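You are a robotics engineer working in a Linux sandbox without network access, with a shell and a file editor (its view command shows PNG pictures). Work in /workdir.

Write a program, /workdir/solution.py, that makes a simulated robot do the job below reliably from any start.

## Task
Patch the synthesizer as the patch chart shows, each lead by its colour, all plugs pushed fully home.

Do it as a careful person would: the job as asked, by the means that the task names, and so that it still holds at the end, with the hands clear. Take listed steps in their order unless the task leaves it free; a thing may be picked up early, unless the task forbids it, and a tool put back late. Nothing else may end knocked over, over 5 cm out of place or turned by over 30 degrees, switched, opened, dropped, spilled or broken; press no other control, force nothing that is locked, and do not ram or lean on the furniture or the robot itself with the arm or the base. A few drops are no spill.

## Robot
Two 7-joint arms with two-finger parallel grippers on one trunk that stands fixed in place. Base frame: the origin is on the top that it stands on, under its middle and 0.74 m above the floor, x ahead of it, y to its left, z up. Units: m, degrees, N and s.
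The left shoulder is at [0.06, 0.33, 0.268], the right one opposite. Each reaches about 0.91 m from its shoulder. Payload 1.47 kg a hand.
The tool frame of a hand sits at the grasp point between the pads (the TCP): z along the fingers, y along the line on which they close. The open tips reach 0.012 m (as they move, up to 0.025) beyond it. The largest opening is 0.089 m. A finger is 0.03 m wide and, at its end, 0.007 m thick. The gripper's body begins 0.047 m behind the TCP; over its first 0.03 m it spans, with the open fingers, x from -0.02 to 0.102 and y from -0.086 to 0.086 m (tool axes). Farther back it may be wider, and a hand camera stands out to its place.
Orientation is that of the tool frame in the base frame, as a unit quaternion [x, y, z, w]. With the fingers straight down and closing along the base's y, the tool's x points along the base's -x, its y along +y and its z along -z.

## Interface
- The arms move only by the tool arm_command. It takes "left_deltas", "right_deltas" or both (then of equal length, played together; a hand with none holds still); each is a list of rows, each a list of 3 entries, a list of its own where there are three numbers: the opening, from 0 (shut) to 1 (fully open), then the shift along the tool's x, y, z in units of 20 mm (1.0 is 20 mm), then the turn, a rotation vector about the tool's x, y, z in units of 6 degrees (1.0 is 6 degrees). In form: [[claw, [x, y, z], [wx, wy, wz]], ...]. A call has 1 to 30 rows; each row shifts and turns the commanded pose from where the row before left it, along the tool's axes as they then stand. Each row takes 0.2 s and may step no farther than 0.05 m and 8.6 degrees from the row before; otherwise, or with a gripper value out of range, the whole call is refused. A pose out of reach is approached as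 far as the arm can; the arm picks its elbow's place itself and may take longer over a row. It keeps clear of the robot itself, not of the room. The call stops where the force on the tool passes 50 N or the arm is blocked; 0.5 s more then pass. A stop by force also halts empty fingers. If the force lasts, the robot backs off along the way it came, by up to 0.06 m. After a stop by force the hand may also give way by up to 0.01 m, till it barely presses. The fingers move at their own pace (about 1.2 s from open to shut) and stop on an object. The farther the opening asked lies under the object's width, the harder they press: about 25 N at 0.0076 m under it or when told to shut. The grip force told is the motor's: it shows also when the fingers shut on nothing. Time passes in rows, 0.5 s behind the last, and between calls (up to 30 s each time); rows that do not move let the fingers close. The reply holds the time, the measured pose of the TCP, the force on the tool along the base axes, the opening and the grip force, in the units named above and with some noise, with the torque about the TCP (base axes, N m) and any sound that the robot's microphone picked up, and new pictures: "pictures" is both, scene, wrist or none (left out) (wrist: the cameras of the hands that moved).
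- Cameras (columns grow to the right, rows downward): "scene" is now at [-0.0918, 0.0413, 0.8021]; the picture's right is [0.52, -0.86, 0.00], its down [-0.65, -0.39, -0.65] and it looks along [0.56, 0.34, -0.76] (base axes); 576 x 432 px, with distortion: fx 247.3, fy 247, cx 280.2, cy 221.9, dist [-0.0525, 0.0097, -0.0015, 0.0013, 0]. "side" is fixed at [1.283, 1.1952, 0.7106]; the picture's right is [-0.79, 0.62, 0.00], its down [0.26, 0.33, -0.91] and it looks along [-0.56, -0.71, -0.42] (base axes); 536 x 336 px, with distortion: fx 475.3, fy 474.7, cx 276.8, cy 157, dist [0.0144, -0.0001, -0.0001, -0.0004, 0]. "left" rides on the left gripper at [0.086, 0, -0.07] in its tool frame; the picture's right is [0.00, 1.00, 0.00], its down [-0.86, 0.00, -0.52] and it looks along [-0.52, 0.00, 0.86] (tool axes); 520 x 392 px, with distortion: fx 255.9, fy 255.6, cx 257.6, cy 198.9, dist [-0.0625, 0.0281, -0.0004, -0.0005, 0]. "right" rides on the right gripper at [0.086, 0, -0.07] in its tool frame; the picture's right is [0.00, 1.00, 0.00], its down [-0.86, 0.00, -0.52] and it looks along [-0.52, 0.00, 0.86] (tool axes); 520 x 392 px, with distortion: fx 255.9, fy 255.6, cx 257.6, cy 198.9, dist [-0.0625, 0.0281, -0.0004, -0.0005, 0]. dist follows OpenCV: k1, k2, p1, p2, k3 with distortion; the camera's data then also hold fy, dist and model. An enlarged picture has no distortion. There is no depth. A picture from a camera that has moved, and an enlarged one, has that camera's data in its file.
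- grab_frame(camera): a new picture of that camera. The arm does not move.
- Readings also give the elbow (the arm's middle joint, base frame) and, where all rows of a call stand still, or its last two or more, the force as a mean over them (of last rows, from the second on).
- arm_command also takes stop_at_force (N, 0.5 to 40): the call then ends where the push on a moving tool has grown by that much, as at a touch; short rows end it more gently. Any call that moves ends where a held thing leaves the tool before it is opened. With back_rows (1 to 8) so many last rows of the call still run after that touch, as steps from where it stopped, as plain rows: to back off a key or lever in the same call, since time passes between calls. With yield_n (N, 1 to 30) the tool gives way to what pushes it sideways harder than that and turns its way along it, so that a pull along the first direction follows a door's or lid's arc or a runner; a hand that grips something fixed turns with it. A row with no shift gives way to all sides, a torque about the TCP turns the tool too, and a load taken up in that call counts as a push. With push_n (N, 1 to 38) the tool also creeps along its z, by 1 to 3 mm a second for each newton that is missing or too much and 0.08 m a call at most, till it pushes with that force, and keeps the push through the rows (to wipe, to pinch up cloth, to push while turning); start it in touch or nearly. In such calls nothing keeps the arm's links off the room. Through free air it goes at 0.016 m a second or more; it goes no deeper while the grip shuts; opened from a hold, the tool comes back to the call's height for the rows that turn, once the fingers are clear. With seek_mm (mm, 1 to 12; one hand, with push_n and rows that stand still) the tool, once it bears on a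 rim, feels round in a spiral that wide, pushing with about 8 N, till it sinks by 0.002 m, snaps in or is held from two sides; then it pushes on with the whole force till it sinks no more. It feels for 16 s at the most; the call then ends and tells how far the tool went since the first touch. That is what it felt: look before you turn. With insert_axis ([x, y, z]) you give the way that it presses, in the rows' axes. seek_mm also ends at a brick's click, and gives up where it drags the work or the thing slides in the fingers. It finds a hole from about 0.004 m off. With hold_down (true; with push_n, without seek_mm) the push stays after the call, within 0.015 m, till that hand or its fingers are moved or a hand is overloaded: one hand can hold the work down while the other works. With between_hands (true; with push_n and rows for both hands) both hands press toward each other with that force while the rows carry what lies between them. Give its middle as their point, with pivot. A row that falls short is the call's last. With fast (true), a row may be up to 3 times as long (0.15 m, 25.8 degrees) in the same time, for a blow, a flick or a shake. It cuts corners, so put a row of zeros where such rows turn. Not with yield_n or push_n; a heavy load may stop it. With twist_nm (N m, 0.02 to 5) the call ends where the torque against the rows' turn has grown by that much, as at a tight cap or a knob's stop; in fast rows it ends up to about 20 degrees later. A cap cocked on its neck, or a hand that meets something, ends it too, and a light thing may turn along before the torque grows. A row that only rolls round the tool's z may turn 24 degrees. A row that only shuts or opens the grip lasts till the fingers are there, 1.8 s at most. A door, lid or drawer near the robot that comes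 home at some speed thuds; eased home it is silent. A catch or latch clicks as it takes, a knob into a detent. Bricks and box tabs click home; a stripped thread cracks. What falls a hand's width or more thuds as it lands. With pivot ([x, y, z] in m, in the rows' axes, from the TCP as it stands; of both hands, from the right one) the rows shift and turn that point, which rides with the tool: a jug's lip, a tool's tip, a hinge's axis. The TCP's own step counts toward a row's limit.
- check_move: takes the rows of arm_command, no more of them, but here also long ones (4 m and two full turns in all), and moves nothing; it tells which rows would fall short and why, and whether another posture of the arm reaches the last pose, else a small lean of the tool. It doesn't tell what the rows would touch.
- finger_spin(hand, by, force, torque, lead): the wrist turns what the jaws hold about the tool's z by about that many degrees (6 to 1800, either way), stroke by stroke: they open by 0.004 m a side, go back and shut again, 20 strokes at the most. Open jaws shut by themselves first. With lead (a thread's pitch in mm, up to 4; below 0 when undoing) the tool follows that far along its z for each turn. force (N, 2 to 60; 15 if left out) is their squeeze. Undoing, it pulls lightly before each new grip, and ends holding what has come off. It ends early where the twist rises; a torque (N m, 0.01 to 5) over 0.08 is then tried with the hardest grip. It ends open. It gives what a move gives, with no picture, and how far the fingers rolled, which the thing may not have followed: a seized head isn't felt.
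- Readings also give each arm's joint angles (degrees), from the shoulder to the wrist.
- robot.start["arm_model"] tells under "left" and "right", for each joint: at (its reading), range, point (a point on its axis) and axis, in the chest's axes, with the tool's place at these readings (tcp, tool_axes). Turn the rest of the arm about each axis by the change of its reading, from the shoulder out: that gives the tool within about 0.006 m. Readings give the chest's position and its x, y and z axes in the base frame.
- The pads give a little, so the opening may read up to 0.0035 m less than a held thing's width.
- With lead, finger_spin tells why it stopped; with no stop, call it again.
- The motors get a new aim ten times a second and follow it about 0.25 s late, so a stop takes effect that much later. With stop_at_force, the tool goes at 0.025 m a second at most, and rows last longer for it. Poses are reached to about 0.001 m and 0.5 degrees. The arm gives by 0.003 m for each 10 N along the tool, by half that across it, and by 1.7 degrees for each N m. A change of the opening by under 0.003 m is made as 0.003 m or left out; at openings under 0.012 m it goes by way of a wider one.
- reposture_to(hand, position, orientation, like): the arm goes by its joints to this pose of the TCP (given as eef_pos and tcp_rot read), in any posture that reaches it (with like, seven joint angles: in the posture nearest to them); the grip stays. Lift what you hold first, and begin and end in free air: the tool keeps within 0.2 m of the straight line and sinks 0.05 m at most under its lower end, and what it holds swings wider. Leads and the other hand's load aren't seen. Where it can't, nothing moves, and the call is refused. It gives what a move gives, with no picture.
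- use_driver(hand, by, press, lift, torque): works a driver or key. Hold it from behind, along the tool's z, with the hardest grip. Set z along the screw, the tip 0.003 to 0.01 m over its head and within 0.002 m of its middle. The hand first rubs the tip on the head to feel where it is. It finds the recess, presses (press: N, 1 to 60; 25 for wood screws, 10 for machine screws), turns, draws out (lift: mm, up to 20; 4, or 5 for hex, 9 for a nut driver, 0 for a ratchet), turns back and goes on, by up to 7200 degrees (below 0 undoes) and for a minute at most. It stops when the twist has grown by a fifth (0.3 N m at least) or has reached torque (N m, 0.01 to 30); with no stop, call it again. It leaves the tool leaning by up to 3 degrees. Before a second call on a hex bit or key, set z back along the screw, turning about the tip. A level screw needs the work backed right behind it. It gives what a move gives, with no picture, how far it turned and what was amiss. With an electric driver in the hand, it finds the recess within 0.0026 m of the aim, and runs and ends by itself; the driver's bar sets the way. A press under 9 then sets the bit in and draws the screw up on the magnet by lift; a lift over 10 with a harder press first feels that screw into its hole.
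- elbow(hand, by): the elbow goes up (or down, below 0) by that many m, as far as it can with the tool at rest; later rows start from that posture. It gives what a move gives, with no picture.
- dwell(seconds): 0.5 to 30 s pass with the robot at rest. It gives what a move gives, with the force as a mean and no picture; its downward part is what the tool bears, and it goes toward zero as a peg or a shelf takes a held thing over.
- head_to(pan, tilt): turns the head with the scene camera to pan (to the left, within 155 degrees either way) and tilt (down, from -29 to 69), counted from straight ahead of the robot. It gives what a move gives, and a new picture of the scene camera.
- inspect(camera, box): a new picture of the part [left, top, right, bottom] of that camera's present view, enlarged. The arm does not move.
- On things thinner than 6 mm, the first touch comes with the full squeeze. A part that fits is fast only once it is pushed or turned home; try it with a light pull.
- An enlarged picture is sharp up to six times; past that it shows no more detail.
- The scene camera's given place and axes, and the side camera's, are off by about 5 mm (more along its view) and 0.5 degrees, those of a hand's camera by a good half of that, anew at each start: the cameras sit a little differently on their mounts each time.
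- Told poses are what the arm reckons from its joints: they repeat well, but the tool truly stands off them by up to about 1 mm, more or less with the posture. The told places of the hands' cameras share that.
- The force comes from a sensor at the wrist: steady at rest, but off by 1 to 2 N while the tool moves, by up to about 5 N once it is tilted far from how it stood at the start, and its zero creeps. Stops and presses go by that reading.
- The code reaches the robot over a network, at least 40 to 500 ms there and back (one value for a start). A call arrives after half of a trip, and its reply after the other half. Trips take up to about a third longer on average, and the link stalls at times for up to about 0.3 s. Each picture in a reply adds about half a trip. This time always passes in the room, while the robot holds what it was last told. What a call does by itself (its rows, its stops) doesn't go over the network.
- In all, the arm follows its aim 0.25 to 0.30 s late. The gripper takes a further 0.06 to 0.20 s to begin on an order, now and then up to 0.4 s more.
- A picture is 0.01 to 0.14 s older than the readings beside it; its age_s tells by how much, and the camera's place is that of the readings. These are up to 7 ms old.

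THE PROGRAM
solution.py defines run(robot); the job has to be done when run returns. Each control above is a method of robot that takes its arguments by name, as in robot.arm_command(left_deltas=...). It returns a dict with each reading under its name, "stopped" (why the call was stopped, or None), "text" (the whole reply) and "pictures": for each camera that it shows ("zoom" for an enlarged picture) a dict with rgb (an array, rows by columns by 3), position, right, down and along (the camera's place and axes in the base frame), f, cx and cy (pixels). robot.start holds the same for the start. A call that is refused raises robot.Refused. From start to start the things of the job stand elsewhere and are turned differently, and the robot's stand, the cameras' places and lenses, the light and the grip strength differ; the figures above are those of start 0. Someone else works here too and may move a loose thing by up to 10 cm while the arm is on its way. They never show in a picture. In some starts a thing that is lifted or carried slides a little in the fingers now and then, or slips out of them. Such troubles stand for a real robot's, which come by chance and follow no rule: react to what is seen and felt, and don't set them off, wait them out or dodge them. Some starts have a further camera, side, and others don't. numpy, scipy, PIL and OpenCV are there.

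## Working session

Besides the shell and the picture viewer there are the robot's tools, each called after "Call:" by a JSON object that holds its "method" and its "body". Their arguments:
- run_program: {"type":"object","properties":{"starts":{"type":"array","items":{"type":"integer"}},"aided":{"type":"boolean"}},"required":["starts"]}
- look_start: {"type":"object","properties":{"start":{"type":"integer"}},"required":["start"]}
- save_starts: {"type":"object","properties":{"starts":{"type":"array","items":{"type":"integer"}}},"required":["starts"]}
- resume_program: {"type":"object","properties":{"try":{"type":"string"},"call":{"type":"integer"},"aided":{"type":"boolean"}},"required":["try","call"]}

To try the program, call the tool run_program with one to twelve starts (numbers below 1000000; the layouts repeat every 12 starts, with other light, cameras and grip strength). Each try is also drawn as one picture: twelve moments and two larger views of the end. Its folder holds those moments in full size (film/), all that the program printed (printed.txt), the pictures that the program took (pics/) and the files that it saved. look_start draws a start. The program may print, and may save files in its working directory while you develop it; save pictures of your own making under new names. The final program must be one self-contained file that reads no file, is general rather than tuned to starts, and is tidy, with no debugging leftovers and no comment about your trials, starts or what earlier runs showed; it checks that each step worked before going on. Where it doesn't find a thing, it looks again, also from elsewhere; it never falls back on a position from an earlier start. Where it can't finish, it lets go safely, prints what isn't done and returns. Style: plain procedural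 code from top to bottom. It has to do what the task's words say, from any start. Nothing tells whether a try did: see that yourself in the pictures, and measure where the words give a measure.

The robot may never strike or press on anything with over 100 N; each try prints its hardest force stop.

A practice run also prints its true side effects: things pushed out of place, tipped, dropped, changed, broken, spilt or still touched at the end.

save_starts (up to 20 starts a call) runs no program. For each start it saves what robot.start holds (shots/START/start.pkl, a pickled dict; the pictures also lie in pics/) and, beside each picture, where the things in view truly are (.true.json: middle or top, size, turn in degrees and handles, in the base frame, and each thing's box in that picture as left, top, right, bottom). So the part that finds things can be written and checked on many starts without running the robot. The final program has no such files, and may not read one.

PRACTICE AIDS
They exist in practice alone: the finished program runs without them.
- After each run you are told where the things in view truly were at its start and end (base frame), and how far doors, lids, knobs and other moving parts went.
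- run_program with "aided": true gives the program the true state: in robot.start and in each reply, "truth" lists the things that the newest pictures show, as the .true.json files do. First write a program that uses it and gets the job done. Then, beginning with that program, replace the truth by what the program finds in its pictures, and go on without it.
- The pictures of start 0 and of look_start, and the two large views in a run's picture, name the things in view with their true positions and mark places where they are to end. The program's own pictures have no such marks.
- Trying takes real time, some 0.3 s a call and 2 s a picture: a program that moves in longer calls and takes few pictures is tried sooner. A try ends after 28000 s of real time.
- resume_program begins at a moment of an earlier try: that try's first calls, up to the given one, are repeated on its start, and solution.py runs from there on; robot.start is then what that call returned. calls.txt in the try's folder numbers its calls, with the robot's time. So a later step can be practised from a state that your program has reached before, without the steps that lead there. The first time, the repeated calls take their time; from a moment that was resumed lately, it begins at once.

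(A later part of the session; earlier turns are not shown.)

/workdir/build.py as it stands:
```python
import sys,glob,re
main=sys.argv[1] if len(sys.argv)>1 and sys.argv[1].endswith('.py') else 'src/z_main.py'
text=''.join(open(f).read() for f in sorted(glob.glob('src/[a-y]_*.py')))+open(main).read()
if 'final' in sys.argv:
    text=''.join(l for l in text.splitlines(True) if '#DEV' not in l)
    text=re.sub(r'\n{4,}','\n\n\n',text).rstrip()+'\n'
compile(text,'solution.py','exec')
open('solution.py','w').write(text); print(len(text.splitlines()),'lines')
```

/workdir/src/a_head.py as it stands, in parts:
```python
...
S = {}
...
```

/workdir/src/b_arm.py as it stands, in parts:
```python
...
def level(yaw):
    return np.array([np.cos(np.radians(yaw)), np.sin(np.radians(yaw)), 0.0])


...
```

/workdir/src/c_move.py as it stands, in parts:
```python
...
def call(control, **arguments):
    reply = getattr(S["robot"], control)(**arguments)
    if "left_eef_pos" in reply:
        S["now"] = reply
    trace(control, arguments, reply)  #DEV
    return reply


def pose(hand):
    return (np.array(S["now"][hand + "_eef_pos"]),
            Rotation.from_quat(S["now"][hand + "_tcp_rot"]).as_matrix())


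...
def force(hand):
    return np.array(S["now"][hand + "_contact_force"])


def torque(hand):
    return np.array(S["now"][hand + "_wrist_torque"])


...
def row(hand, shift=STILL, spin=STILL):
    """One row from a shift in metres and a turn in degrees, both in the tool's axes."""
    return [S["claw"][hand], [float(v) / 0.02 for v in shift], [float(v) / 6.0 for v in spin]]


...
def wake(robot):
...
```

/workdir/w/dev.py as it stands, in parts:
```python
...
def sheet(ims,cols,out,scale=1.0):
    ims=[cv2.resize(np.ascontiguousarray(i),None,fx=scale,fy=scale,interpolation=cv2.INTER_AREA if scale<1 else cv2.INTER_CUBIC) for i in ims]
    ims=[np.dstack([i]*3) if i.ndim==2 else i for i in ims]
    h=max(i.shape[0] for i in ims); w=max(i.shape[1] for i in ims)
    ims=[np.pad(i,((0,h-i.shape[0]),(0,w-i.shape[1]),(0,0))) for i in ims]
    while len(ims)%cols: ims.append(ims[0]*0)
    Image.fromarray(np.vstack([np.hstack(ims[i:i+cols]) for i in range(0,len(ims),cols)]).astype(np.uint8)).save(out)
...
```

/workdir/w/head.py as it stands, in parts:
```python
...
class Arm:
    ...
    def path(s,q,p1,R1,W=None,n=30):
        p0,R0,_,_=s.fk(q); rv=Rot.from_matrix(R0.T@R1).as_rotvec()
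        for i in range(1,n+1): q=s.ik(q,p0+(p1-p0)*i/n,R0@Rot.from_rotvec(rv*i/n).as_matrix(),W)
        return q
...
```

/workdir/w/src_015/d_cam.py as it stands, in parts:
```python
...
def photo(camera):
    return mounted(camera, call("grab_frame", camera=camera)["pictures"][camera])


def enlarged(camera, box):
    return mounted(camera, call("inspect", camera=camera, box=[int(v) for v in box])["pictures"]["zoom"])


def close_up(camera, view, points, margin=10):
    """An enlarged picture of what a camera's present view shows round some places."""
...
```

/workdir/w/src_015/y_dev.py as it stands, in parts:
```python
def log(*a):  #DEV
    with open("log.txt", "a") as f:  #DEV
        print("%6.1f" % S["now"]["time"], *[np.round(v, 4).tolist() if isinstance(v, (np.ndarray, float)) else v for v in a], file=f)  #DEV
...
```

Call:
{"method": "run_program", "body": {"starts": [108,109,110,111,112,113,114,118], "aided": true}}

```text
start 108: the program ran to its end; ended at 1290 s after 1182 calls; force stops 0; side effects: none; picture: runs/018_start108/film.png
truly, at the start (base frame, m): red patch lead middle [0.441, 0.655, 0.003]; red patch plug middle [0.497, 0.558, 0.007], turned -8.0 degrees; red patch plug middle [0.464, 0.545, 0.007], turned -150.0 degrees; yellow patch lead middle [0.617, -0.027, 0.015]; yellow patch plug middle [0.638, -0.137, 0.019], turned -7.0 degrees; yellow patch plug middle [0.602, -0.138, 0.019], turned -167.0 degrees; blue patch lead middle [0.612, 0.293, 0.015]; blue patch plug middle [0.632, 0.183, 0.019], turned -14.0 degrees; blue patch plug middle [0.596, 0.182, 0.019], turned -145.0 degrees; green patch lead middle [0.536, 0.292, 0.015]; green patch plug middle [0.557, 0.181, 0.019], turned -13.0 degrees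; green patch plug middle [0.521, 0.18, 0.019], turned -160.0 degrees; orange patch lead middle [0.2, 0.58, 0.003]; orange patch plug middle [0.239, 0.475, 0.007], turned 2.0 degrees; orange patch plug middle [0.204, 0.468, 0.007], turned -157.0 degrees; purple patch lead middle [0.542, -0.028, 0.015]
truly, at the end (base frame, m): red patch lead middle [0.563, -0.075, 0.032]; red patch plug middle [0.458, -0.125, 0.048], turned 92.0 degrees; red patch plug middle [0.457, -0.057, 0.048], turned 87.0 degrees; yellow patch lead middle [0.543, 0.027, 0.036]; yellow patch plug middle [0.458, -0.091, 0.048], turned 95.0 degrees; yellow patch plug middle [0.453, 0.146, 0.048], turned -95.0 degrees; blue patch lead middle [0.563, -0.003, 0.026]; blue patch plug middle [0.456, -0.023, 0.048], turned 95.0 degrees; blue patch plug middle [0.456, 0.011, 0.048], turned -93.0 degrees; green patch lead middle [0.547, 0.05, 0.042]; green patch plug middle [0.455, 0.045, 0.048], turned -90.0 degrees; green patch plug middle [0.454, 0.113, 0.048], turned -89.0 degrees; orange patch lead middle [0.558, 0.147, 0.031]; orange patch plug middle [0.455, 0.079, 0.048], turned 93.0 degrees; orange patch plug middle [0.452, 0.214, 0.048], turned -89.0 degrees; purple patch lead middle [0.532, 0.244, 0.033]
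All leads are patched and every plug is home.

start 109: the program ran to its end; ended at 1396 s after 1218 calls; force stops 1, the hardest at 520 N; side effects: none; picture: runs/018_start109/film.png
truly, at the start (base frame, m): red patch lead middle [0.369, 0.52, 0.003]; red patch plug middle [0.444, 0.437, 0.007], turned 4.0 degrees; red patch plug middle [0.414, 0.417, 0.007], turned -138.0 degrees; yellow patch lead middle [0.613, -0.108, 0.015]; yellow patch plug middle [0.64, -0.217, 0.019], turned -4.0 degrees; yellow patch plug middle [0.604, -0.22, 0.019], turned -164.0 degrees; blue patch lead middle [0.588, 0.212, 0.015]; blue patch plug middle [0.615, 0.102, 0.019], turned -11.0 degrees; blue patch plug middle [0.579, 0.099, 0.019], turned -142.0 degrees; green patch lead middle [0.513, 0.206, 0.015]; green patch plug middle [0.54, 0.096, 0.019], turned -9.0 degrees; green patch plug middle [0.504, 0.093, 0.019], turned -157.0 degrees; orange patch lead middle [0.188, 0.472, 0.003]; orange patch plug middle [0.236, 0.371, 0.007], turned 8.0 degrees; orange patch plug middle [0.202, 0.361, 0.007], turned -152.0 degrees; purple patch lead middle [0.538, -0.114, 0.015]
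truly, at the end (base frame, m): red patch lead middle [0.592, -0.264, 0.04]; red patch plug middle [0.499, -0.296, 0.048], turned 98.0 degrees; red patch plug middle [0.489, -0.229, 0.048], turned -82.0 degrees; yellow patch lead middle [0.561, -0.132, 0.036]; yellow patch plug middle [0.494, -0.263, 0.048], turned -86.0 degrees; yellow patch plug middle [0.458, -0.028, 0.048], turned -82.0 degrees; blue patch lead middle [0.588, -0.16, 0.029]; blue patch plug middle [0.484, -0.196, 0.048], turned 101.0 degrees; blue patch plug middle [0.479, -0.162, 0.048], turned 109.0 degrees; green patch lead middle [0.575, -0.086, 0.029]; green patch plug middle [0.474, -0.128, 0.048], turned 102.0 degrees; green patch plug middle [0.463, -0.061, 0.048], turned -82.0 degrees; orange patch lead middle [0.561, -0.011, 0.031]; orange patch plug middle [0.468, -0.095, 0.048], turned -80.0 degrees; orange patch plug middle [0.448, 0.04, 0.048], turned -83.0 degrees; purple patch lead middle [0.542, 0.066, 0.027]
All leads are patched and every plug is home.

start 110: the program ran to its end; ended at 1234 s after 1150 calls; force stops 0; side effects: none; picture: runs/018_start110/film.png
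truly, at the start (base frame, m): red patch lead middle [0.396, 0.498, 0.003]; red patch plug middle [0.449, 0.399, 0.007], turned -10.0 degrees; red patch plug middle [0.415, 0.387, 0.007], turned -153.0 degrees; yellow patch lead middle [0.61, -0.153, 0.015]; yellow patch plug middle [0.625, -0.264, 0.019], turned -10.0 degrees; yellow patch plug middle [0.589, -0.263, 0.019], turned -170.0 degrees; blue patch lead middle [0.62, 0.167, 0.015]; blue patch plug middle [0.635, 0.056, 0.019], turned -17.0 degrees; blue patch plug middle [0.599, 0.057, 0.019], turned -148.0 degrees; green patch lead middle [0.545, 0.169, 0.015]; green patch plug middle [0.56, 0.058, 0.019], turned -16.0 degrees; green patch plug middle [0.524, 0.059, 0.019], turned -163.0 degrees; orange patch lead middle [0.23, 0.513, 0.003]; orange patch plug middle [0.23, 0.401, 0.007], turned -18.0 degrees; orange patch plug middle [0.195, 0.407, 0.007], turned -177.0 degrees; purple patch lead middle [0.535, -0.151, 0.015]
truly, at the end (base frame, m): red patch lead middle [0.553, -0.196, 0.032]; red patch plug middle [0.446, -0.244, 0.048], turned 90.0 degrees; red patch plug middle [0.448, -0.176, 0.048], turned -91.0 degrees; yellow patch lead middle [0.536, -0.093, 0.033]; yellow patch plug middle [0.447, -0.21, 0.048], turned 93.0 degrees; yellow patch plug middle [0.454, 0.028, 0.048], turned 94.0 degrees; blue patch lead middle [0.558, -0.125, 0.027]; blue patch plug middle [0.45, -0.142, 0.048], turned -96.0 degrees; blue patch plug middle [0.451, -0.108, 0.048], turned -110.0 degrees; green patch lead middle [0.56, -0.051, 0.032]; green patch plug middle [0.451, -0.074, 0.048], turned -92.0 degrees; green patch plug middle [0.453, -0.006, 0.048], turned -92.0 degrees; orange patch lead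 middle [0.559, 0.03, 0.039]; orange patch plug middle [0.452, -0.04, 0.048], turned -92.0 degrees; orange patch plug middle [0.456, 0.096, 0.048], turned -92.0 degrees; purple patch lead middle [0.553, 0.082, 0.034]
All leads are patched and every plug is home.

start 111: the program ran to its end; ended at 1375 s after 1099 calls; force stops 0; side effects: none; picture: runs/018_start111/film.png
truly, at the start (base frame, m): red patch lead middle [0.432, 0.657, 0.003]; red patch plug middle [0.475, 0.553, 0.007], turned -16.0 degrees; red patch plug middle [0.44, 0.545, 0.007], turned -158.0 degrees; yellow patch lead middle [0.612, -0.03, 0.015]; yellow patch plug middle [0.624, -0.141, 0.019], turned -11.0 degrees; yellow patch plug middle [0.588, -0.139, 0.019], turned -172.0 degrees; blue patch lead middle [0.63, 0.29, 0.015]; blue patch plug middle [0.642, 0.178, 0.019], turned -18.0 degrees; blue patch plug middle [0.606, 0.18, 0.019], turned -150.0 degrees; green patch lead middle [0.555, 0.294, 0.015]; green patch plug middle [0.567, 0.182, 0.019], turned -17.0 degrees; green patch plug middle [0.531, 0.184, 0.019], turned -164.0 degrees; orange patch lead middle [0.221, 0.636, 0.003]; orange patch plug middle [0.276, 0.538, 0.007], turned 11.0 degrees; orange patch plug middle [0.242, 0.526, 0.007], turned -148.0 degrees; purple patch lead middle [0.537, -0.026, 0.015]
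truly, at the end (base frame, m): red patch lead middle [0.554, -0.074, 0.032]; red patch plug middle [0.446, -0.116, 0.048], turned 88.0 degrees; red patch plug middle [0.45, -0.048, 0.048], turned 80.0 degrees; yellow patch lead middle [0.541, 0.034, 0.038]; yellow patch plug middle [0.448, -0.082, 0.048], turned 95.0 degrees; yellow patch plug middle [0.461, 0.155, 0.048], turned -95.0 degrees; blue patch lead middle [0.56, -0.001, 0.029]; blue patch plug middle [0.451, -0.014, 0.048], turned 107.0 degrees; blue patch plug middle [0.453, 0.02, 0.048], turned 94.0 degrees; green patch lead middle [0.556, 0.076, 0.037]; green patch plug middle [0.455, 0.054, 0.048], turned -92.0 degrees; green patch plug middle [0.459, 0.121, 0.048], turned 89.0 degrees; orange patch lead middle [0.567, 0.152, 0.038]; orange patch plug middle [0.457, 0.088, 0.048], turned 82.0 degrees; orange patch plug middle [0.464, 0.223, 0.048], turned -94.0 degrees; purple patch lead middle [0.571, 0.211, 0.031]
All leads are patched and every plug is home.

start 112: the program ran to its end; ended at 1585 s after 1151 calls; force stops 0; side effects: none; picture: runs/018_start112/film.png
truly, at the start (base frame, m): red patch lead middle [0.525, 0.478, 0.003]; red patch plug middle [0.49, 0.372, 0.007], turned -56.0 degrees; red patch plug middle [0.458, 0.388, 0.007], turned 161.0 degrees; yellow patch lead middle [0.614, -0.194, 0.015]; yellow patch plug middle [0.637, -0.304, 0.019], turned -6.0 degrees; yellow patch plug middle [0.601, -0.306, 0.019], turned -166.0 degrees; blue patch lead middle [0.601, 0.126, 0.015]; blue patch plug middle [0.624, 0.016, 0.019], turned -13.0 degrees; blue patch plug middle [0.588, 0.014, 0.019], turned -144.0 degrees; green patch lead middle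 [0.526, 0.123, 0.015]; green patch plug middle [0.549, 0.012, 0.019], turned -12.0 degrees; green patch plug middle [0.513, 0.011, 0.019], turned -159.0 degrees; orange patch lead middle [0.371, 0.464, 0.003]; orange patch plug middle [0.341, 0.356, 0.007], turned -34.0 degrees; orange patch plug middle [0.308, 0.371, 0.007], turned 167.0 degrees; purple patch lead middle [0.539, -0.197, 0.015]
truly, at the end (base frame, m): red patch lead middle [0.561, -0.248, 0.03]; red patch plug middle [0.456, -0.297, 0.048], turned 95.0 degrees; red patch plug middle [0.453, -0.229, 0.048], turned -86.0 degrees; yellow patch lead middle [0.536, -0.144, 0.033]; yellow patch plug middle [0.455, -0.263, 0.048], turned 95.0 degrees; yellow patch plug middle [0.446, -0.025, 0.048], turned 98.0 degrees; blue patch lead middle [0.545, -0.165, 0.027]; blue patch plug middle [0.452, -0.195, 0.048], turned 93.0 degrees; blue patch plug middle [0.451, -0.161, 0.048], turned -88.0 degrees; green patch lead middle [0.538, -0.127, 0.039]; green patch plug middle [0.449, -0.127, 0.048], turned 92.0 degrees; green patch plug middle [0.447, -0.059, 0.048], turned -89.0 degrees; orange patch lead middle [0.552, -0.021, 0.038]; orange patch plug middle [0.448, -0.093, 0.048], turned 86.0 degrees; orange patch plug middle [0.443, 0.043, 0.048], turned -89.0 degrees; purple patch lead middle [0.543, 0.041, 0.033]
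All leads are patched and every plug is home.

start 113: the program ran to its end; ended at 1232 s after 1114 calls; force stops 0; side effects: none; picture: runs/018_start113/film.png
truly, at the start (base frame, m): red patch lead middle [0.466, 0.69, 0.003]; red patch plug middle [0.475, 0.578, 0.007], turned -24.0 degrees; red patch plug middle [0.439, 0.581, 0.007], turned -177.0 degrees; yellow patch lead middle [0.595, -0.026, 0.015]; yellow patch plug middle [0.611, -0.137, 0.019], turned -9.0 degrees; yellow patch plug middle [0.575, -0.136, 0.019], turned -170.0 degrees; blue patch lead middle [0.602, 0.295, 0.015]; blue patch plug middle [0.618, 0.183, 0.019], turned -17.0 degrees; blue patch plug middle [0.582, 0.184, 0.019], turned -148.0 degrees; green patch lead middle [0.527, 0.296, 0.015]; green patch plug middle [0.543, 0.185, 0.019], turned -15.0 degrees; green patch plug middle [0.507, 0.186, 0.019], turned -162.0 degrees; orange patch lead middle [0.218, 0.63, 0.003]; orange patch plug middle [0.271, 0.531, 0.007], turned 10.0 degrees; orange patch plug middle [0.237, 0.519, 0.007], turned -149.0 degrees; purple patch lead middle [0.52, -0.024, 0.015]
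truly, at the end (base frame, m): red patch lead middle [0.54, -0.08, 0.03]; red patch plug middle [0.432, -0.117, 0.048], turned 91.0 degrees; red patch plug middle [0.434, -0.05, 0.048], turned -85.0 degrees; yellow patch lead middle [0.517, 0.035, 0.051]; yellow patch plug middle [0.432, -0.083, 0.048], turned 94.0 degrees; yellow patch plug middle [0.438, 0.154, 0.048], turned -117.0 degrees; blue patch lead middle [0.542, -0.001, 0.027]; blue patch plug middle [0.434, -0.016, 0.048], turned -94.0 degrees; blue patch plug middle [0.434, 0.018, 0.048], turned 93.0 degrees; green patch lead middle [0.527, 0.057, 0.042]; green patch plug middle [0.435, 0.052, 0.048], turned 96.0 degrees; green patch plug middle [0.437, 0.12, 0.048], turned 149.0 degrees; orange patch lead middle [0.544, 0.154, 0.047]; orange patch plug middle [0.436, 0.087, 0.048], turned -85.0 degrees; orange patch plug middle [0.439, 0.222, 0.048], turned -92.0 degrees; purple patch lead middle [0.538, 0.213, 0.034]
All leads are patched and every plug is home.

start 114: the program ran to its end; ended at 1228 s after 1090 calls; force stops 0; side effects: none; picture: runs/018_start114/film.png
truly, at the start (base frame, m): red patch lead middle [0.468, 0.65, 0.003]; red patch plug middle [0.501, 0.542, 0.007], turned -21.0 degrees; red patch plug middle [0.465, 0.538, 0.007], turned -164.0 degrees; yellow patch lead middle [0.602, -0.012, 0.015]; yellow patch plug middle [0.621, -0.123, 0.019], turned -8.0 degrees; yellow patch plug middle [0.585, -0.123, 0.019], turned -168.0 degrees; blue patch lead middle [0.599, 0.308, 0.015]; blue patch plug middle [0.618, 0.197, 0.019], turned -15.0 degrees; blue patch plug middle [0.582, 0.197, 0.019], turned -146.0 degrees; green patch lead middle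 [0.524, 0.308, 0.015]; green patch plug middle [0.543, 0.197, 0.019], turned -13.0 degrees; green patch plug middle [0.507, 0.196, 0.019], turned -161.0 degrees; orange patch lead middle [0.268, 0.627, 0.003]; orange patch plug middle [0.293, 0.517, 0.007], turned -5.0 degrees; orange patch plug middle [0.257, 0.515, 0.007], turned -164.0 degrees; purple patch lead middle [0.527, -0.013, 0.015]
truly, at the end (base frame, m): red patch lead middle [0.549, -0.066, 0.03]; red patch plug middle [0.442, -0.109, 0.048], turned 93.0 degrees; red patch plug middle [0.442, -0.041, 0.048], turned 88.0 degrees; yellow patch lead middle [0.527, 0.047, 0.038]; yellow patch plug middle [0.441, -0.075, 0.048], turned 95.0 degrees; yellow patch plug middle [0.44, 0.163, 0.048], turned 92.0 degrees; blue patch lead middle [0.549, 0.014, 0.029]; blue patch plug middle [0.441, -0.007, 0.048], turned 94.0 degrees; blue patch plug middle [0.44, 0.027, 0.048], turned 93.0 degrees; green patch lead middle [0.54, 0.089, 0.037]; green patch plug middle [0.44, 0.061, 0.048], turned -69.0 degrees; green patch plug middle [0.44, 0.129, 0.048], turned 93.0 degrees; orange patch lead middle [0.546, 0.163, 0.043]; orange patch plug middle [0.44, 0.095, 0.048], turned 90.0 degrees; orange patch plug middle [0.439, 0.231, 0.048], turned -90.0 degrees; purple patch lead middle [0.539, 0.224, 0.034]
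All leads are patched and every plug is home.

start 118: the program ran to its end; ended at 1339 s after 1169 calls; force stops 0; side effects: none; picture: runs/018_start118/film.png
truly, at the start (base frame, m): red patch lead middle [0.423, 0.474, 0.003]; red patch plug middle [0.462, 0.369, 0.007], turned -18.0 degrees; red patch plug middle [0.427, 0.362, 0.007], turned -160.0 degrees; yellow patch lead middle [0.621, -0.2, 0.015]; yellow patch plug middle [0.637, -0.311, 0.019], turned -10.0 degrees; yellow patch plug middle [0.601, -0.31, 0.019], turned -170.0 degrees; blue patch lead middle [0.63, 0.121, 0.015]; blue patch plug middle [0.645, 0.009, 0.019], turned -17.0 degrees; blue patch plug middle [0.609, 0.01, 0.019], turned -148.0 degrees; green patch lead middle [0.555, 0.122, 0.015]; green patch plug middle [0.57, 0.011, 0.019], turned -15.0 degrees; green patch plug middle [0.534, 0.012, 0.019], turned -163.0 degrees; orange patch lead middle [0.308, 0.387, 0.003]; orange patch plug middle [0.3, 0.275, 0.007], turned -22.0 degrees; orange patch plug middle [0.265, 0.284, 0.007], turned 179.0 degrees; purple patch lead middle [0.546, -0.198, 0.015]
truly, at the end (base frame, m): red patch lead middle [0.56, -0.235, 0.033]; red patch plug middle [0.457, -0.291, 0.048], turned 89.0 degrees; red patch plug middle [0.459, -0.223, 0.048], turned -92.0 degrees; yellow patch lead middle [0.547, -0.141, 0.034]; yellow patch plug middle [0.458, -0.257, 0.048], turned 92.0 degrees; yellow patch plug middle [0.465, -0.019, 0.048], turned -96.0 degrees; blue patch lead middle [0.567, -0.177, 0.026]; blue patch plug middle [0.46, -0.189, 0.048], turned -101.0 degrees; blue patch plug middle [0.461, -0.155, 0.048], turned -92.0 degrees; green patch lead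 middle [0.554, -0.122, 0.043]; green patch plug middle [0.462, -0.121, 0.048], turned -91.0 degrees; green patch plug middle [0.464, -0.053, 0.048], turned -92.0 degrees; orange patch lead middle [0.57, -0.023, 0.034]; orange patch plug middle [0.464, -0.087, 0.048], turned 110.0 degrees; orange patch plug middle [0.467, 0.049, 0.048], turned -92.0 degrees; purple patch lead middle [0.562, 0.029, 0.032]
All leads are patched and every plug is home.
```

```bash
cd /workdir; python3 w/rep.py 18 109 | cut -c1-250; n=$(grep -n "520 N" runs/018_start109/log.txt | head -1 | cut -d: -f1); sed -n "$((n-28)),$((n+8))p" runs/018_start109/log.txt | cut -c1-260
```

```text
== 109
  41 gre l5 z20.2 p2/0.7 h(-4.6 19.6 -0.1) h(-4.0 19.6 0.2) H7.3(0.4 0.1) snap-0.0 pk11 seat-0.1
 141 gre l7 z20.1 p2/0.4 h(-5.2 19.8 0.2) h(-4.8 19.8 0.5) H7.1(-0.0 -0.0) snap-0.3 pk18 seat0.0
 231 blu l3 z16.8 p-1/0.9 h(-5.1 19.6 0.0) h(-4.7 19.6 -0.0) H6.3(-0.0 0.1) snap-0.0 pk19 seat-0.0
 340 blu l4 z19.5 p1/0.5 h(-5.7 19.9 0.7) h(-5.8 19.9 1.4) H7.1(-0.1 0.4) snap-0.9 pk16 seat0.2
 434 pur r9 z20.9 p1/-0.7 h(-5.3 20.1 1.0) h(-5.0 20.1 1.3) H7.0(0.5 0.5) !SET the bracing hand has met something seat5.8(m0.3) !SET the plug in jack 10 is not seen !SYN MOVED (array([ 0.50932214, -0.29998426,  0.        ]), 12.0) (array([ 
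 520 pur l9 z20.0 p1/0.3 h(-5.5 20.3 -0.2) h(-5.0 20.3 0.3) H6.4(0.2 0.2) snap-0.2 pk18 seat-0.3
 625 pur l11 z21.5 p5/4.0 h(-4.7 20.7 -3.6) h(-4.2 20.7 -3.3) H6.2(0.1 -0.3) snap0.4 pk18 seat0.7
 716 yel r8 z20.3 p0/-0.9 h(-5.9 20.8 1.2) h(-5.1 20.8 0.7) H6.9(0.1 0.1) snap0.0 pk20 seat-0.9
 823 yel r1 z20.3 p1/0.2 h(-5.7 19.7 0.4) h(-5.0 19.7 -0.1) H7.3(0.1 0.1) snap-0.5 pk9 seat-0.4
 903 ora l10 !SET the orange plug is not where it was seen
 913 ora l6 z8.4 p2/0.2 h(-5.9 20.6 0.3) h(-4.6 20.6 -0.0) H6.6(0.2 0.2) !STOP#850 !SET a hand was stopped while the plug went in seat10.2 h(-5.2 20.6 0.6) snap-1.8 pk22 seat-0.7 !SYN MOVED (array([ 0.49619904, -0.29572066,  0.        ]), 9.0) (array
1060 ora l10 z20.5 p2/0.5 h(-5.7 20.0 -0.7) h(-6.7 20.0 -0.0) H8.3(0.1 0.5) snap-2.0 pk21 seat0.0
1149 red l2 z7.7 p1/0.4 h(-5.0 19.6 -0.1) h(-4.3 19.6 0.4) H6.3(0.2 0.2) snap-0.4 pk18 seat-0.3
1264 red r0 z19.0 p-1 CR/-2.2 h(-5.1 22.1 3.0) h(-6.0 22.1 3.3) H7.2(0.3 0.3) snap-3.1 pk13 seat-1.5 seat-1.6 seat-1.2 seat-1.6 seat-0.8 seat-1.3 seat-1.0 seat-0.8 seat-0.2 seat-0.7 seat-0.5 seat-0.8 seat-0.1
 985.0 twist [-0.0048, 0.0221, 0.002] 0.5706
 986.6    #841 arm L [0.506, -0.0893, 0.0689] [51, 37, -9, 91, 7, 51, 51] F [2.2, 1.2, 0.9] 0.0139  
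 986.6 push 10.3966 2.168 [-0.214, 0.2531] [1.0, 0.7] 4.6171 [-0.151, 0.3586, 0.3269]
 986.6 twist [-0.0037, 0.017, -0.005] 0.2826
 987.5    #842 arm L [0.5053, -0.0892, 0.0692] [51, 37, -9, 91, 7, 50, 51] F [4.1, 0.4, -0.4] 0.0139  
 987.5 push 10.9755 3.8521 [0.0338, 0.5531] [0.2, -0.6] 5.8941 [-0.1757, 0.5864, 0.2129]
 987.5 twist [0.0003, -0.0014, 0.012] 0.2598
 988.3    #843 arm L [0.5035, -0.0895, 0.0691] [51, 37, -9, 92, 7, 50, 51] F [4.2, 1.0, -0.7] 0.0139  
 988.3 push 12.8402 4.0785 [0.1269, 0.4531] [0.8, -0.9] 4.6385 [-0.1634, 0.4724, 0.099]
 988.3 twist [-0.0008, 0.0035, -0.0032] 0.2418
 989.2    #844 arm L [0.5019, -0.0899, 0.0688] [51, 37, -9, 92, 7, 50, 51] F [4.3, 1.3, -0.2] 0.0139  
 989.2 push 14.4888 4.2405 [0.0795, 0.1531] [1.1, -0.4] 4.4003 [-0.1634, 0.4724, 0.099]
 989.2 twist [-0.0133, 0.0604, 0.0084] 0.3193
 990.0    #845 arm L [0.4999, -0.0901, 0.0689] [51, 36, -9, 92, 7, 50, 51] F [4.5, 1.0, -0.7] 0.0139  
 990.0 push 16.4851 4.3715 [0.3131, 0.2531] [0.8, -0.9] 5.7535 [-0.1634, 0.4724, 0.099]
 990.0 twist [-0.0159, 0.0726, -0.0058] 0.4762
 990.9    #846 arm L [0.4994, -0.0904, 0.069] [51, 36, -9, 93, 7, 50, 52] F [6.5, 0.2, -0.9] 0.0139  
 990.9 push 16.9583 6.1533 [0.1274, 0.3531] [0.0, -1.1] 3.9119 [-0.3021, 0.6879, -0.0149]
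 990.9 twist [-0.0164, 0.0747, 0.0033] 0.6907
 991.7    #847 arm L [0.4991, -0.0907, 0.0687] [51, 36, -9, 92, 7, 50, 51] F [7.8, 1.4, -0.3] 0.0139  
 991.7 push 17.4783 7.6805 [-0.1013, 0.0531] [1.2, -0.5] 6.1538 [-0.1386, 0.2446, 0.2129]
 991.7 twist [-0.0097, 0.0443, 0.0021] 0.3207
 992.6    #848 arm L [0.4989, -0.0907, 0.0687] [51, 36, -9, 92, 7, 50, 51] F [8.7, 1.4, -0.7] 0.0139  
 992.6 push 17.6737 8.5595 [-0.0584, 0.0531] [1.2, -0.9] 6.1538 [-0.1386, 0.2446, 0.2129]
 992.6 twist [-0.0081, 0.0368, 0.0143] 0.4121
 993.5    #849 arm L [0.4984, -0.0903, 0.0687] [51, 36, -9, 92, 7, 50, 52] F [9.8, 1.3, -1.7] 0.0139  
 993.5 push 18.0798 9.6125 [0.4396, 0.0531] [1.1, -1.9] 8.4742 [-0.2526, 0.2321, -0.3567]
 993.5 twist [-0.0224, 0.1022, -0.0042] 0.884
 994.3    #850 arm L [0.4967, -0.0886, 0.0664] [51, 36, -9, 93, 7, 50, 51] F [-0.7, 3.5, -0.9] 0.0139 stopped in row 1 (right hand): the force on the tool passed its limit at 520 N (the readings are from after the stop); the commanded pose is now the measured 
 994.3 push 19.4421 -0.1712 [2.4647, -2.2469] [3.3, -1.1] 4.5121 [0.1141, 0.0414, 0.6807]
 994.3 SETBACK a hand was stopped while the plug went in
 995.4    #851 arm L [0.4983, -0.0899, 0.0681] [51, 37, -9, 92, 7, 51, 52] F [0.0, 0.3, 0.5] 0.0209  ['stops so far: 1, the hardest at 520 N']
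 996.8    #852 arm L [0.4983, -0.0895, 0.0975] [51, 34, -9, 91, 6, 54, 52] F [0.5, 0.0, 0.6] 0.0209  ['stops so far: 1, the hardest at 520 N']
 998.5    #853 arm R [0.3398, -0.145, 0.0841] [67, -13, -50, 158, 45, 36, -123] F [0.2, 0.8, -0.1] 0.0  ['stops so far: 1, the hardest at 520 N']
1000.5    #854 arm R [0.3399, -0.1442, 0.1907] [50, -31, -35, 154, 23, 49, -98] F [0.4, 0.6, -0.1] 0.0  ['stops so far: 1, the hardest at 520 N']
1000.5 route right 0.032 0
1002.4    #855 rep R [0.3999, -0.264, 0.2479] [48, -33, -42, 138, -1, 66, -46] F [0.6, 0.7, -0.3] 0.0  ['stops so far: 1, the hardest at 520 N']
```

```bash
cd /workdir; f=runs/018_start109/log.txt; n=$(grep -n "bracing hand has met" $f | head -1 | cut -d: -f1); sed -n "$((n-14)),$((n+22))p" $f | cut -c1-230; echo ......;  n=$(grep -n "#850 " $f | head -1 | cut -d: -f1); sed -n "${n}p" $f | cut -c200-900; sed -n "$((n-52)),$((n-30))p" $f | grep -v twist | cut -c1-200; ls runs/018_start109/film
```

```text
 491.4 push 3.1582 1.9056 [0.431, 0.4189] [1.4, 1.3] 0.0 [-0.0486, -0.0234, -0.142]
 492.2    #415 arm R [0.4768, 0.0923, 0.0686] [50, 33, -6, 97, 3, 48, 38] F [1.6, 2.2, 2.3] 0.0139  
 492.2 push 5.9693 1.5784 [0.6457, 0.4189] [2.3, 2.4] 0.0 [-0.0336, -0.367, -0.2563]
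 492.2 twist [-0.0017, 0.0209, 0.0225] 0.9135
 493.1    #416 arm R [0.4758, 0.0921, 0.0687] [50, 33, -6, 97, 3, 47, 38] F [1.8, 2.7, 2.5] 0.0139  
 493.1 push 6.9823 1.8175 [0.5258, 0.5189] [2.8, 2.6] 0.0 [-0.0349, -0.367, -0.1418]
 493.1 HOLE 9 right 0.0 0.0 depth 6.9823 1.8175 [0.5258, 0.5189]
 493.1 route left 0.0277 3
 495.2    #417 arm L [0.4199, 0.4595, 0.2995] [46, -34, -51, 122, -27, 81, 5] F [-0.4, 0.4, -0.3] 0.0  
 495.2 route left 0.0277 3
 496.9    #418 rep L [0.3012, 0.2713, 0.1105] [55, -47, -56, 163, -29, 57, -5] F [5.0, 19.0, 3.6] 0.0  
 498.2    #419 rep L [0.2939, 0.0974, 0.1899] [80, -63, -58, 166, -38, 38, -26] F [1.1, -3.2, 1.5] 0.0  
 499.3    #420 arm L [0.296, 0.0972, 0.135] [82, -52, -70, 170, -44, 23, -29] F [0.4, -2.5, 1.3] 0.0  
 502.1    #421 arm L [0.2932, 0.0965, 0.0851] [93, -39, -85, 171, -47, 6, -32] F [-3.0, -4.1, -1.8] 0.0 stopped in row 6 (left hand): the force on the tool changed by as much as was asked; the commanded pose now lies on the row's 
 502.1 SETBACK the bracing hand has met something
 503.2    #422 arm R [0.4758, 0.0912, 0.0679] [50, 33, -6, 98, 3, 47, 38] F [0.1, 0.3, 0.0] 0.0209  
 504.4    #423 arm R [0.4751, 0.0909, 0.0979] [50, 30, -6, 97, 3, 51, 38] F [0.3, 0.1, -0.1] 0.0209  
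 505.2    #424 arm L [0.2869, 0.0958, 0.0889] [91, -39, -82, 172, -47, 7, -31] F [-0.1, -2.5, 1.5] 0.0  
 506.6    #425 arm L [0.2865, 0.0963, 0.1908] [79, -63, -56, 168, -36, 37, -26] F [0.3, -2.5, 1.4] 0.0  
 506.6 route left 0.0156 0
 508.6    #426 rep L [0.4196, 0.4607, 0.3001] [47, -35, -51, 122, -27, 81, 5] F [-0.3, -0.1, 0.0] 0.0  
 509.6    #427 arm R [0.475, 0.0904, 0.1697] [50, 25, -6, 92, 2, 61, 39] F [0.3, 0.0, 0.0] 0.0209  
 509.6 route right 0.0745 0
 511.6    #428 rep R [0.4195, -0.4603, 0.2998] [46, -35, -51, 122, -27, 81, 5] F [-0.1, 0.2, 0.2] 0.0209  
 511.6 route left 0.032 0
 514.2    #429 rep L [0.4959, 0.0949, 0.1547] [52, 10, -25, 117, 5, 52, 28] F [-0.3, -0.2, 0.3] 0.0  
 516.5    #430 arm L [0.4957, 0.0935, 0.155] [52, 10, -25, 117, 5, 52, 28] F [-0.4, -0.1, 0.1] 0.0267  
 516.5    #431 grab_frame left pic 85
 516.5 panel [0.4623, -0.2016, -0.0004, 5.1686] [(6, 0.1, 0.1), (8, -0.1, -7.1)]
 516.5    #432 inspect left pic 86
 516.5 SEAT 9 [0.1346, 5.7731, -0.0] 0.2963
 516.5    #433 grab_frame left pic 87
 516.5 SETBACK the plug in jack 10 is not seen
 517.8    #434 arm L [0.4952, 0.0929, 0.1699] [52, 9, -25, 116, 4, 55, 29] F [-0.3, 0.1, 0.0] 0.0267  
 517.8 route left 0.0831 0
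 519.7    #435 rep L [0.4195, 0.4601, 0.3002] [47, -35, -51, 122, -27, 82, 4] F [-0.4, -0.1, -0.1] 0.0267  
 519.7    #436 grab_frame scene pic 88
......
from after the stop); the commanded pose is now the measured one ['stops so far: 1, the hardest at 520 N', 'stopped in row 1 (right hand): the force on the tool passed its limit at 520 N (the readings are from after the stop); the commanded pose is now the measured one']
 970.1    #829 arm L [0.5153, -0.0872, 0.0686] [49, 39, -9, 89, 7, 52, 50] F [0.2, 0.6, 0.4] 0.0139  
 970.1 push 1.0236 0.0858 [-0.1578, -0.0469] [0.4, 0.2] 0.0 [0.0123, -0.0849, -0.2428]
 971.0    #830 arm L [0.5141, -0.087, 0.0686] [49, 38, -9, 89, 7, 52, 50] F [0.3, 0.4, 0.5] 0.0139  
 971.0 push 2.1524 0.1406 [0.2949, -0.0469] [0.2, 0.3] 0.0 [0.0125, -0.085, 0.3269]
 971.8    #831 arm L [0.5132, -0.0872, 0.0685] [50, 38, -9, 89, 7, 52, 50] F [0.3, 0.3, 0.7] 0.0139  
 971.8 push 3.0742 0.1191 [0.2926, -0.1469] [0.1, 0.5] 0.0 [0.0123, -0.0849, -0.3567]
 972.6    #832 arm L [0.5112, -0.0882, 0.0687] [50, 38, -9, 90, 7, 51, 50] F [0.3, 0.7, 1.0] 0.0139  
 972.6 push 5.0353 0.2049 [-0.2551, 0.0531] [0.5, 0.8] 0.0 [-0.0494, 0.4849, 0.3269]
 973.5    #833 arm L [0.5096, -0.0881, 0.0688] [50, 38, -9, 90, 7, 51, 50] F [0.2, -0.1, 1.0] 0.0139  
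 973.5 push 6.577 -0.0644 [0.1858, 0.1531] [-0.3, 0.8] 0.0 [-0.0494, 0.4848, 0.2129]
 973.5 HOLE 6 left -0.0 0.0 depth 6.577 -0.0644 [0.1858, 0.1531]
 973.5 route right 0.0368 0
 974.7    #834 arm R [0.42, -0.4598, 0.2999] [46, -34, -51, 122, -27, 81, 4] F [0.6, 0.3, -0.5] 0.0  
 974.7 route right 0.0368 0
 976.6    #835 rep R [0.4001, -0.268, 0.2449] [46, -32, -42, 138, -1, 65, -47] F [0.2, 0.7, -0.2] 0.0  
 978.4    #836 rep R [0.3377, -0.1469, 0.1899] [50, -32, -35, 154, 21, 50, -97] F [0.0, 0.7, 0.1] 0.0  
 979.5    #837 arm R [0.3376, -0.1465, 0.1349] [56, -24, -41, 158, 28, 41, -107] F [0.2, 0.7, -0.1] 0.0  
 982.3    #838 arm R [0.3378, -0.1462, 0.0801] [67, -13, -51, 158, 45, 35, -123] F [0.3, 0.8, 0.2] 0.0  
 984.1    #839 arm R [0.3483, -0.1438, 0.0799] [69, -10, -52, 156, 48, 37, -125] F [-0.1, 0.9, -0.3] 0.0 stopped in row 6 (right hand): the force on the tool changed by as much as was asked; the comma
 984.1 BRACE 0.204 [0.1844, -0.1261, 0.0799] [-0.1, 0.9, -0.3]
 985.0    #840 arm L [0.5072, -0.0887, 0.069] [50, 37, -9, 91, 7, 51, 51] F [1.5, -1.5, 0.6] 0.0139  
00_0s.png
01_41s.png
02_112s.png
03_172s.png
04_258s.png
05_458s.png
06_549s.png
07_716s.png
08_866s.png
09_1015s.png
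10_1332s.png
11_1396s.png
```

View /workdir/runs/018_start109/film.png

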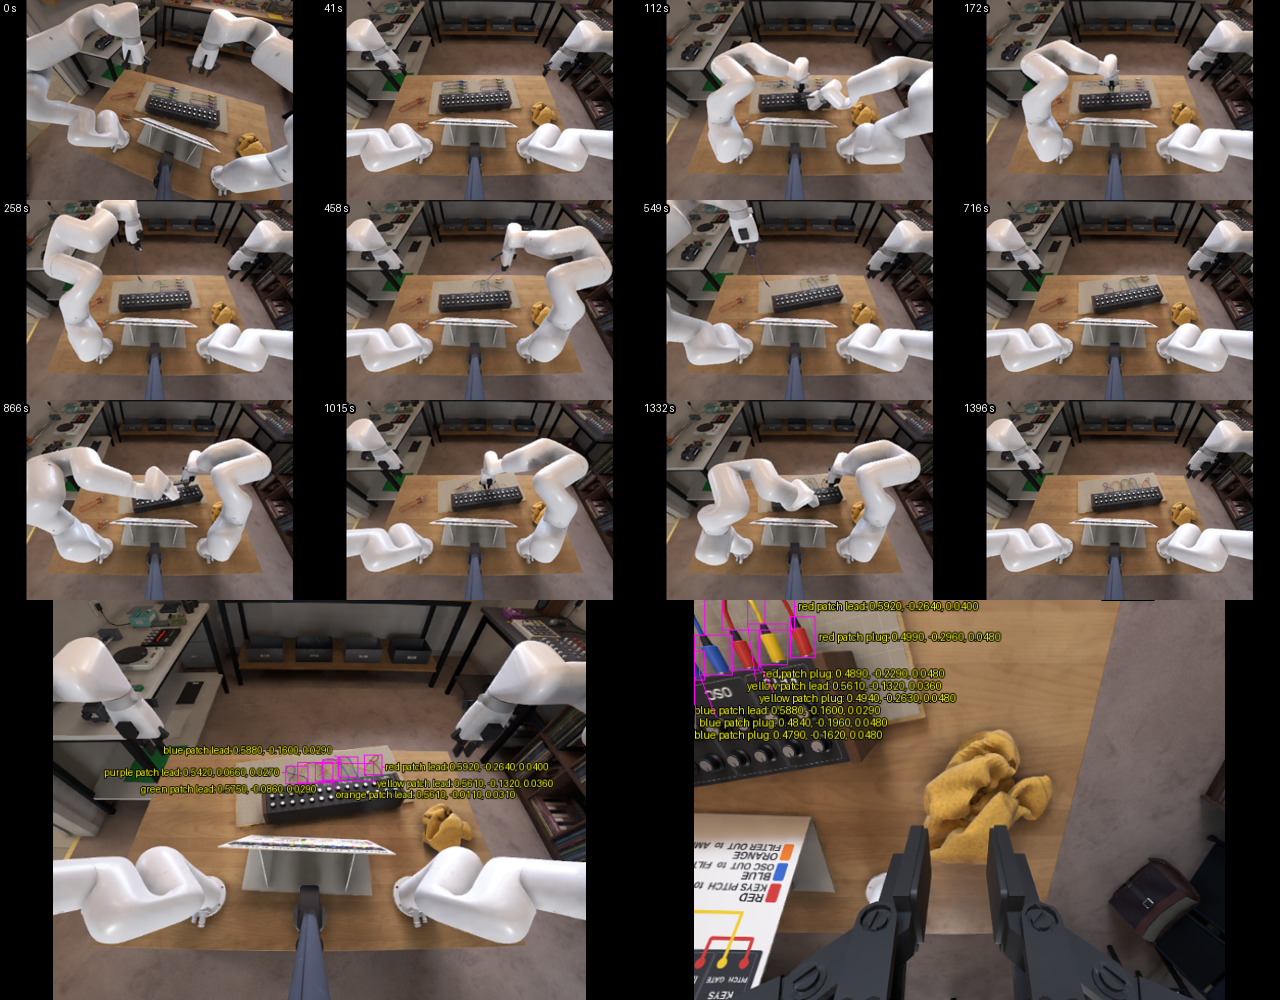

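```bash
cd /workdir; grep -nE "^ *(84[6-9]|85[01])[ .:]" runs/018_start109/calls.txt | cut -c1-420; head -3 runs/018_start109/calls.txt | cut -c1-200; cat w/x17.py | head -30; grep -h BRACE runs/018_*/log.txt | awk '{print $5}' | sort | awk '{a[NR]=$1} END{print a[1],a[int(NR/4)],a[int(NR/2)],a[int(3*NR/4)],a[NR]}'
```

```text
846:846 990.9 s arm_command
847:847 991.7 s arm_command
848:848 992.6 s arm_command
849:849 993.5 s arm_command
850:850 994.3 s arm_command
851:851 995.4 s arm_command
1 1.9 s reposture_to
2 3.7 s reposture_to
3 5.5 s reposture_to
def to(hand, q):
    q = np.array(q, float)
    p, R = forward(hand, q)[:2]
    try:
        call("reposture_to", hand=hand, position=[float(v) for v in p], orientation=[float(v) for v in Rotation.from_matrix(R).as_quat()], like=[float(v) for v in q])
        return "ok" + ("" if np.abs(joints_now(hand) - q).max() < 8 else str((joints_now(hand) - q).round().astype(int).tolist()))
    except S["robot"].Refused as e:
        return "NO"


def run(robot):
    wake(robot)
    for hand in HANDS:
        park(hand)
    learn_chart()
    learn_camera("left")
    learn_panel()
    plug = survey()["red"][0]
    pick_up("left", plug, 0.0)
    carry("left", np.r_[pose("left")[0][:2], 0.22])
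    pairs = [([69,18,-109,123,19,64,19],[50,-12,-73,81,-12,103,-25]),([96,-28,-109,101,-28,71,-15],[42,7,-74,80,9,83,-31]),([99,-35,-109,95,-34,75,-17],[34,21,-80,73,25,87,-40]),
             ([96,-13,-114,69,-12,104,-24],[50,12,-20,70,5,100,25]),([102,55,-151,155,23,77,35],[42,-58,-29,107,-30,123,8])]
    def walk(q):
        out = ""
        for _ in range(12):
            here = joints_now("left")
            for share in (1.0, 0.5, 0.25, 0.12):
                r = to("left", here + (np.array(q) - here) * share)
                out += " %.2f:%s" % (share, r)
                if r != "NO":
-0.1242, -0.1254, -0.1258, -0.1263, -0.1277,
```

```bash
cd /workdir; cat > w/x19.py <<'E'
def run(robot):
    wake(robot)
    S["claw"] = {"left": 0.0, "right": 0.0}
    out = level(12.0)
    log("start", force("left"), force("right"), torque("right"), pose("right")[0])
    v = photo("right")
    enlarged("right", [130, 170, 390, 366])
    s = photo("scene")
    close_up("scene", s, [pose("right")[0] + d for d in (np.array([0.1, 0.2, 0]), np.array([-0.1, -0.2, -0.08]))])
    try:
        s = call("grab_frame", camera="side")["pictures"]["side"]
    except Exception as e:
        log("no side", e)
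    for k in range(12):
        reply = call("arm_command", left_deltas=[row("left", -0.0008 * out @ pose("left")[1])], right_deltas=[row("right", 0.0003 * out @ pose("right")[1])])
        log("step", force("left"), force("right"), torque("right"), pose("right")[0], reply["stopped"])
        if reply["stopped"] or np.linalg.norm(force("left")) > 25:
            break
    enlarged("right", [130, 170, 390, 366])
    s = photo("scene")
    close_up("scene", s, [pose("right")[0] + d for d in (np.array([0.1, 0.2, 0]), np.array([-0.1, -0.2, -0.08]))])
E
python3 build.py w/x19.py
```

```text
1488 lines
```

Call:
{"method": "resume_program", "body": {"try": "018_start109", "call": 849, "aided": true}}

```text
start 109: the program ran to its end; ended at 1005 s after 20 calls; force stops 0; side effects: synth orange lead a is still touched; synth case is still touched; picture: runs/019_start109/film.png
truly, at the start (base frame, m): red patch lead middle [0.369, 0.52, 0.003]; red patch plug middle [0.444, 0.437, 0.007], turned 4.0 degrees; red patch plug middle [0.414, 0.417, 0.007], turned -138.0 degrees; yellow patch lead middle [0.613, -0.108, 0.015]; yellow patch plug middle [0.64, -0.217, 0.019], turned -4.0 degrees; yellow patch plug middle [0.604, -0.22, 0.019], turned -164.0 degrees; blue patch lead middle [0.588, 0.212, 0.015]; blue patch plug middle [0.615, 0.102, 0.019], turned -11.0 degrees; blue patch plug middle [0.579, 0.099, 0.019], turned -142.0 degrees; green patch lead middle [0.513, 0.206, 0.015]; green patch plug middle [0.54, 0.096, 0.019], turned -9.0 degrees; green patch plug middle [0.504, 0.093, 0.019], turned -157.0 degrees; orange patch lead middle [0.188, 0.472, 0.003]; orange patch plug middle [0.236, 0.371, 0.007], turned 8.0 degrees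; orange patch plug middle [0.202, 0.361, 0.007], turned -152.0 degrees; purple patch lead middle [0.538, -0.114, 0.015]
truly, at the end (base frame, m): red patch lead middle [0.369, 0.52, 0.003]; red patch plug middle [0.444, 0.437, 0.007], turned 4.0 degrees; red patch plug middle [0.414, 0.417, 0.007], turned -138.0 degrees; yellow patch lead middle [0.563, -0.13, 0.037]; yellow patch plug middle [0.497, -0.262, 0.048], turned -85.0 degrees; yellow patch plug middle [0.458, -0.027, 0.048], turned -85.0 degrees; blue patch lead middle [0.59, -0.159, 0.029]; blue patch plug middle [0.486, -0.195, 0.048], turned 103.0 degrees; blue patch plug middle [0.48, -0.161, 0.048], turned 114.0 degrees; green patch lead middle [0.576, -0.085, 0.029]; green patch plug middle [0.475, -0.128, 0.048], turned 103.0 degrees; green patch plug middle [0.464, -0.06, 0.048], turned -82.0 degrees; orange patch lead middle [0.589, 0.0, 0.024]; orange patch plug middle [0.48, -0.092, 0.048], turned -74.0 degrees; orange patch plug middle [0.53, 0.146, 0.019], turned -139.0 degrees; purple patch lead middle [0.541, 0.067, 0.026]
```

```bash
cd /workdir; grep -v "#" runs/019_start109/log.txt | cut -c1-260; ls runs/019_start109/pics | grep png | tr '\n' ' '
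```

```text
 993.5 start [9.8, 1.3, -1.7] [-7.4, -4.2, 10.7] [-0.28, -0.25, -0.23] [0.3499, -0.1446, 0.082]
 995.4 step [0.6, 5.0, 1.9] [-6.9, -1.0, 3.6] [-0.22, -0.09, -0.09] [0.3463, -0.1427, 0.0845] None
 996.3 step [1.2, 4.8, 0.7] [-6.2, -1.2, 2.8] [-0.21, -0.09, -0.1] [0.3465, -0.1428, 0.0846] None
 997.1 step [3.0, 4.2, 0.5] [-8.6, -0.9, 6.2] [-0.18, -0.17, -0.13] [0.3468, -0.1428, 0.0846] None
 998.0 step [4.8, 3.0, -1.6] [-8.3, -1.0, 2.8] [-0.28, -0.03, -0.11] [0.3471, -0.1429, 0.0845] None
 998.8 step [5.6, 4.0, -1.3] [-7.3, -1.4, 3.7] [-0.3, -0.13, -0.1] [0.3472, -0.1431, 0.0845] None
 999.6 step [6.6, 3.6, -1.7] [-10.2, -4.8, 8.8] [-0.23, -0.23, -0.2] [0.3475, -0.143, 0.0845] None
1000.5 step [7.8, 3.0, -1.8] [-8.5, -3.1, 5.1] [-0.14, -0.12, -0.14] [0.3476, -0.143, 0.0845] None
1001.3 step [9.7, 2.0, -3.1] [-9.1, -3.2, 5.1] [-0.24, -0.11, -0.14] [0.3477, -0.143, 0.0845] None
1002.2 step [11.6, 1.6, -3.8] [-9.9, -3.8, 6.3] [-0.23, -0.12, -0.14] [0.3477, -0.143, 0.0845] None
1003.0 step [12.6, 2.6, -3.5] [-10.3, -4.0, 6.6] [-0.24, -0.18, -0.19] [0.3477, -0.143, 0.0845] None
1003.9 step [12.2, 2.8, -3.0] [-12.3, -3.5, 6.9] [-0.18, -0.16, -0.19] [0.3478, -0.143, 0.0845] None
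1004.7 step [14.3, 1.5, -4.5] [-12.0, -3.2, 5.8] [-0.27, -0.12, -0.16] [0.3478, -0.143, 0.0845] None
910_right.png 911_zoom.png 912_scene.png 913_zoom.png 914_side.png 927_zoom.png 928_scene.png 929_zoom.png 
```

```bash
cd /workdir; python3 - <<'E'
import sys; sys.path.insert(0,'w')
from dev import *
d='runs/019_start109/pics/'
ims=[np.array(Image.open(d+f).convert('RGB')) for f in ('910_right.png','911_zoom.png','927_zoom.png','913_zoom.png','929_zoom.png','914_side.png')]
sheet(ims,3,'w/a.png',0.9)
E
grep -h " arm L \| push " runs/018_start109/log.txt | sed -n '1,0p'; grep -n "^ *99[0-9]" runs/019_start109/log.txt | head -8 | cut -c1-160
```

```text
  16.4    #11 arm L [0.4199, 0.4597, 0.2999] [46, -34, -51, 122, -26, 82, 5] F [0.0, -0.3, -0.1] 0.0887  
1: 993.5 start [9.8, 1.3, -1.7] [-7.4, -4.2, 10.7] [-0.28, -0.25, -0.23] [0.3499, -0.1446, 0.082]
2: 993.5    #1 grab_frame right pic 0
3: 993.5    #2 inspect right pic 1
4: 993.5    #3 grab_frame scene pic 2
5: 993.5    #4 inspect scene pic 3
6: 993.5    #5 grab_frame side pic 4
7: 995.4    #6 arm L [0.4964, -0.0889, 0.0668] [51, 37, -9, 92, 6, 51, 51] F [0.6, 5.0, 1.9] 0.0139  
8: 995.4 step [0.6, 5.0, 1.9] [-6.9, -1.0, 3.6] [-0.22, -0.09, -0.09] [0.3463, -0.1427, 0.0845] None
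```

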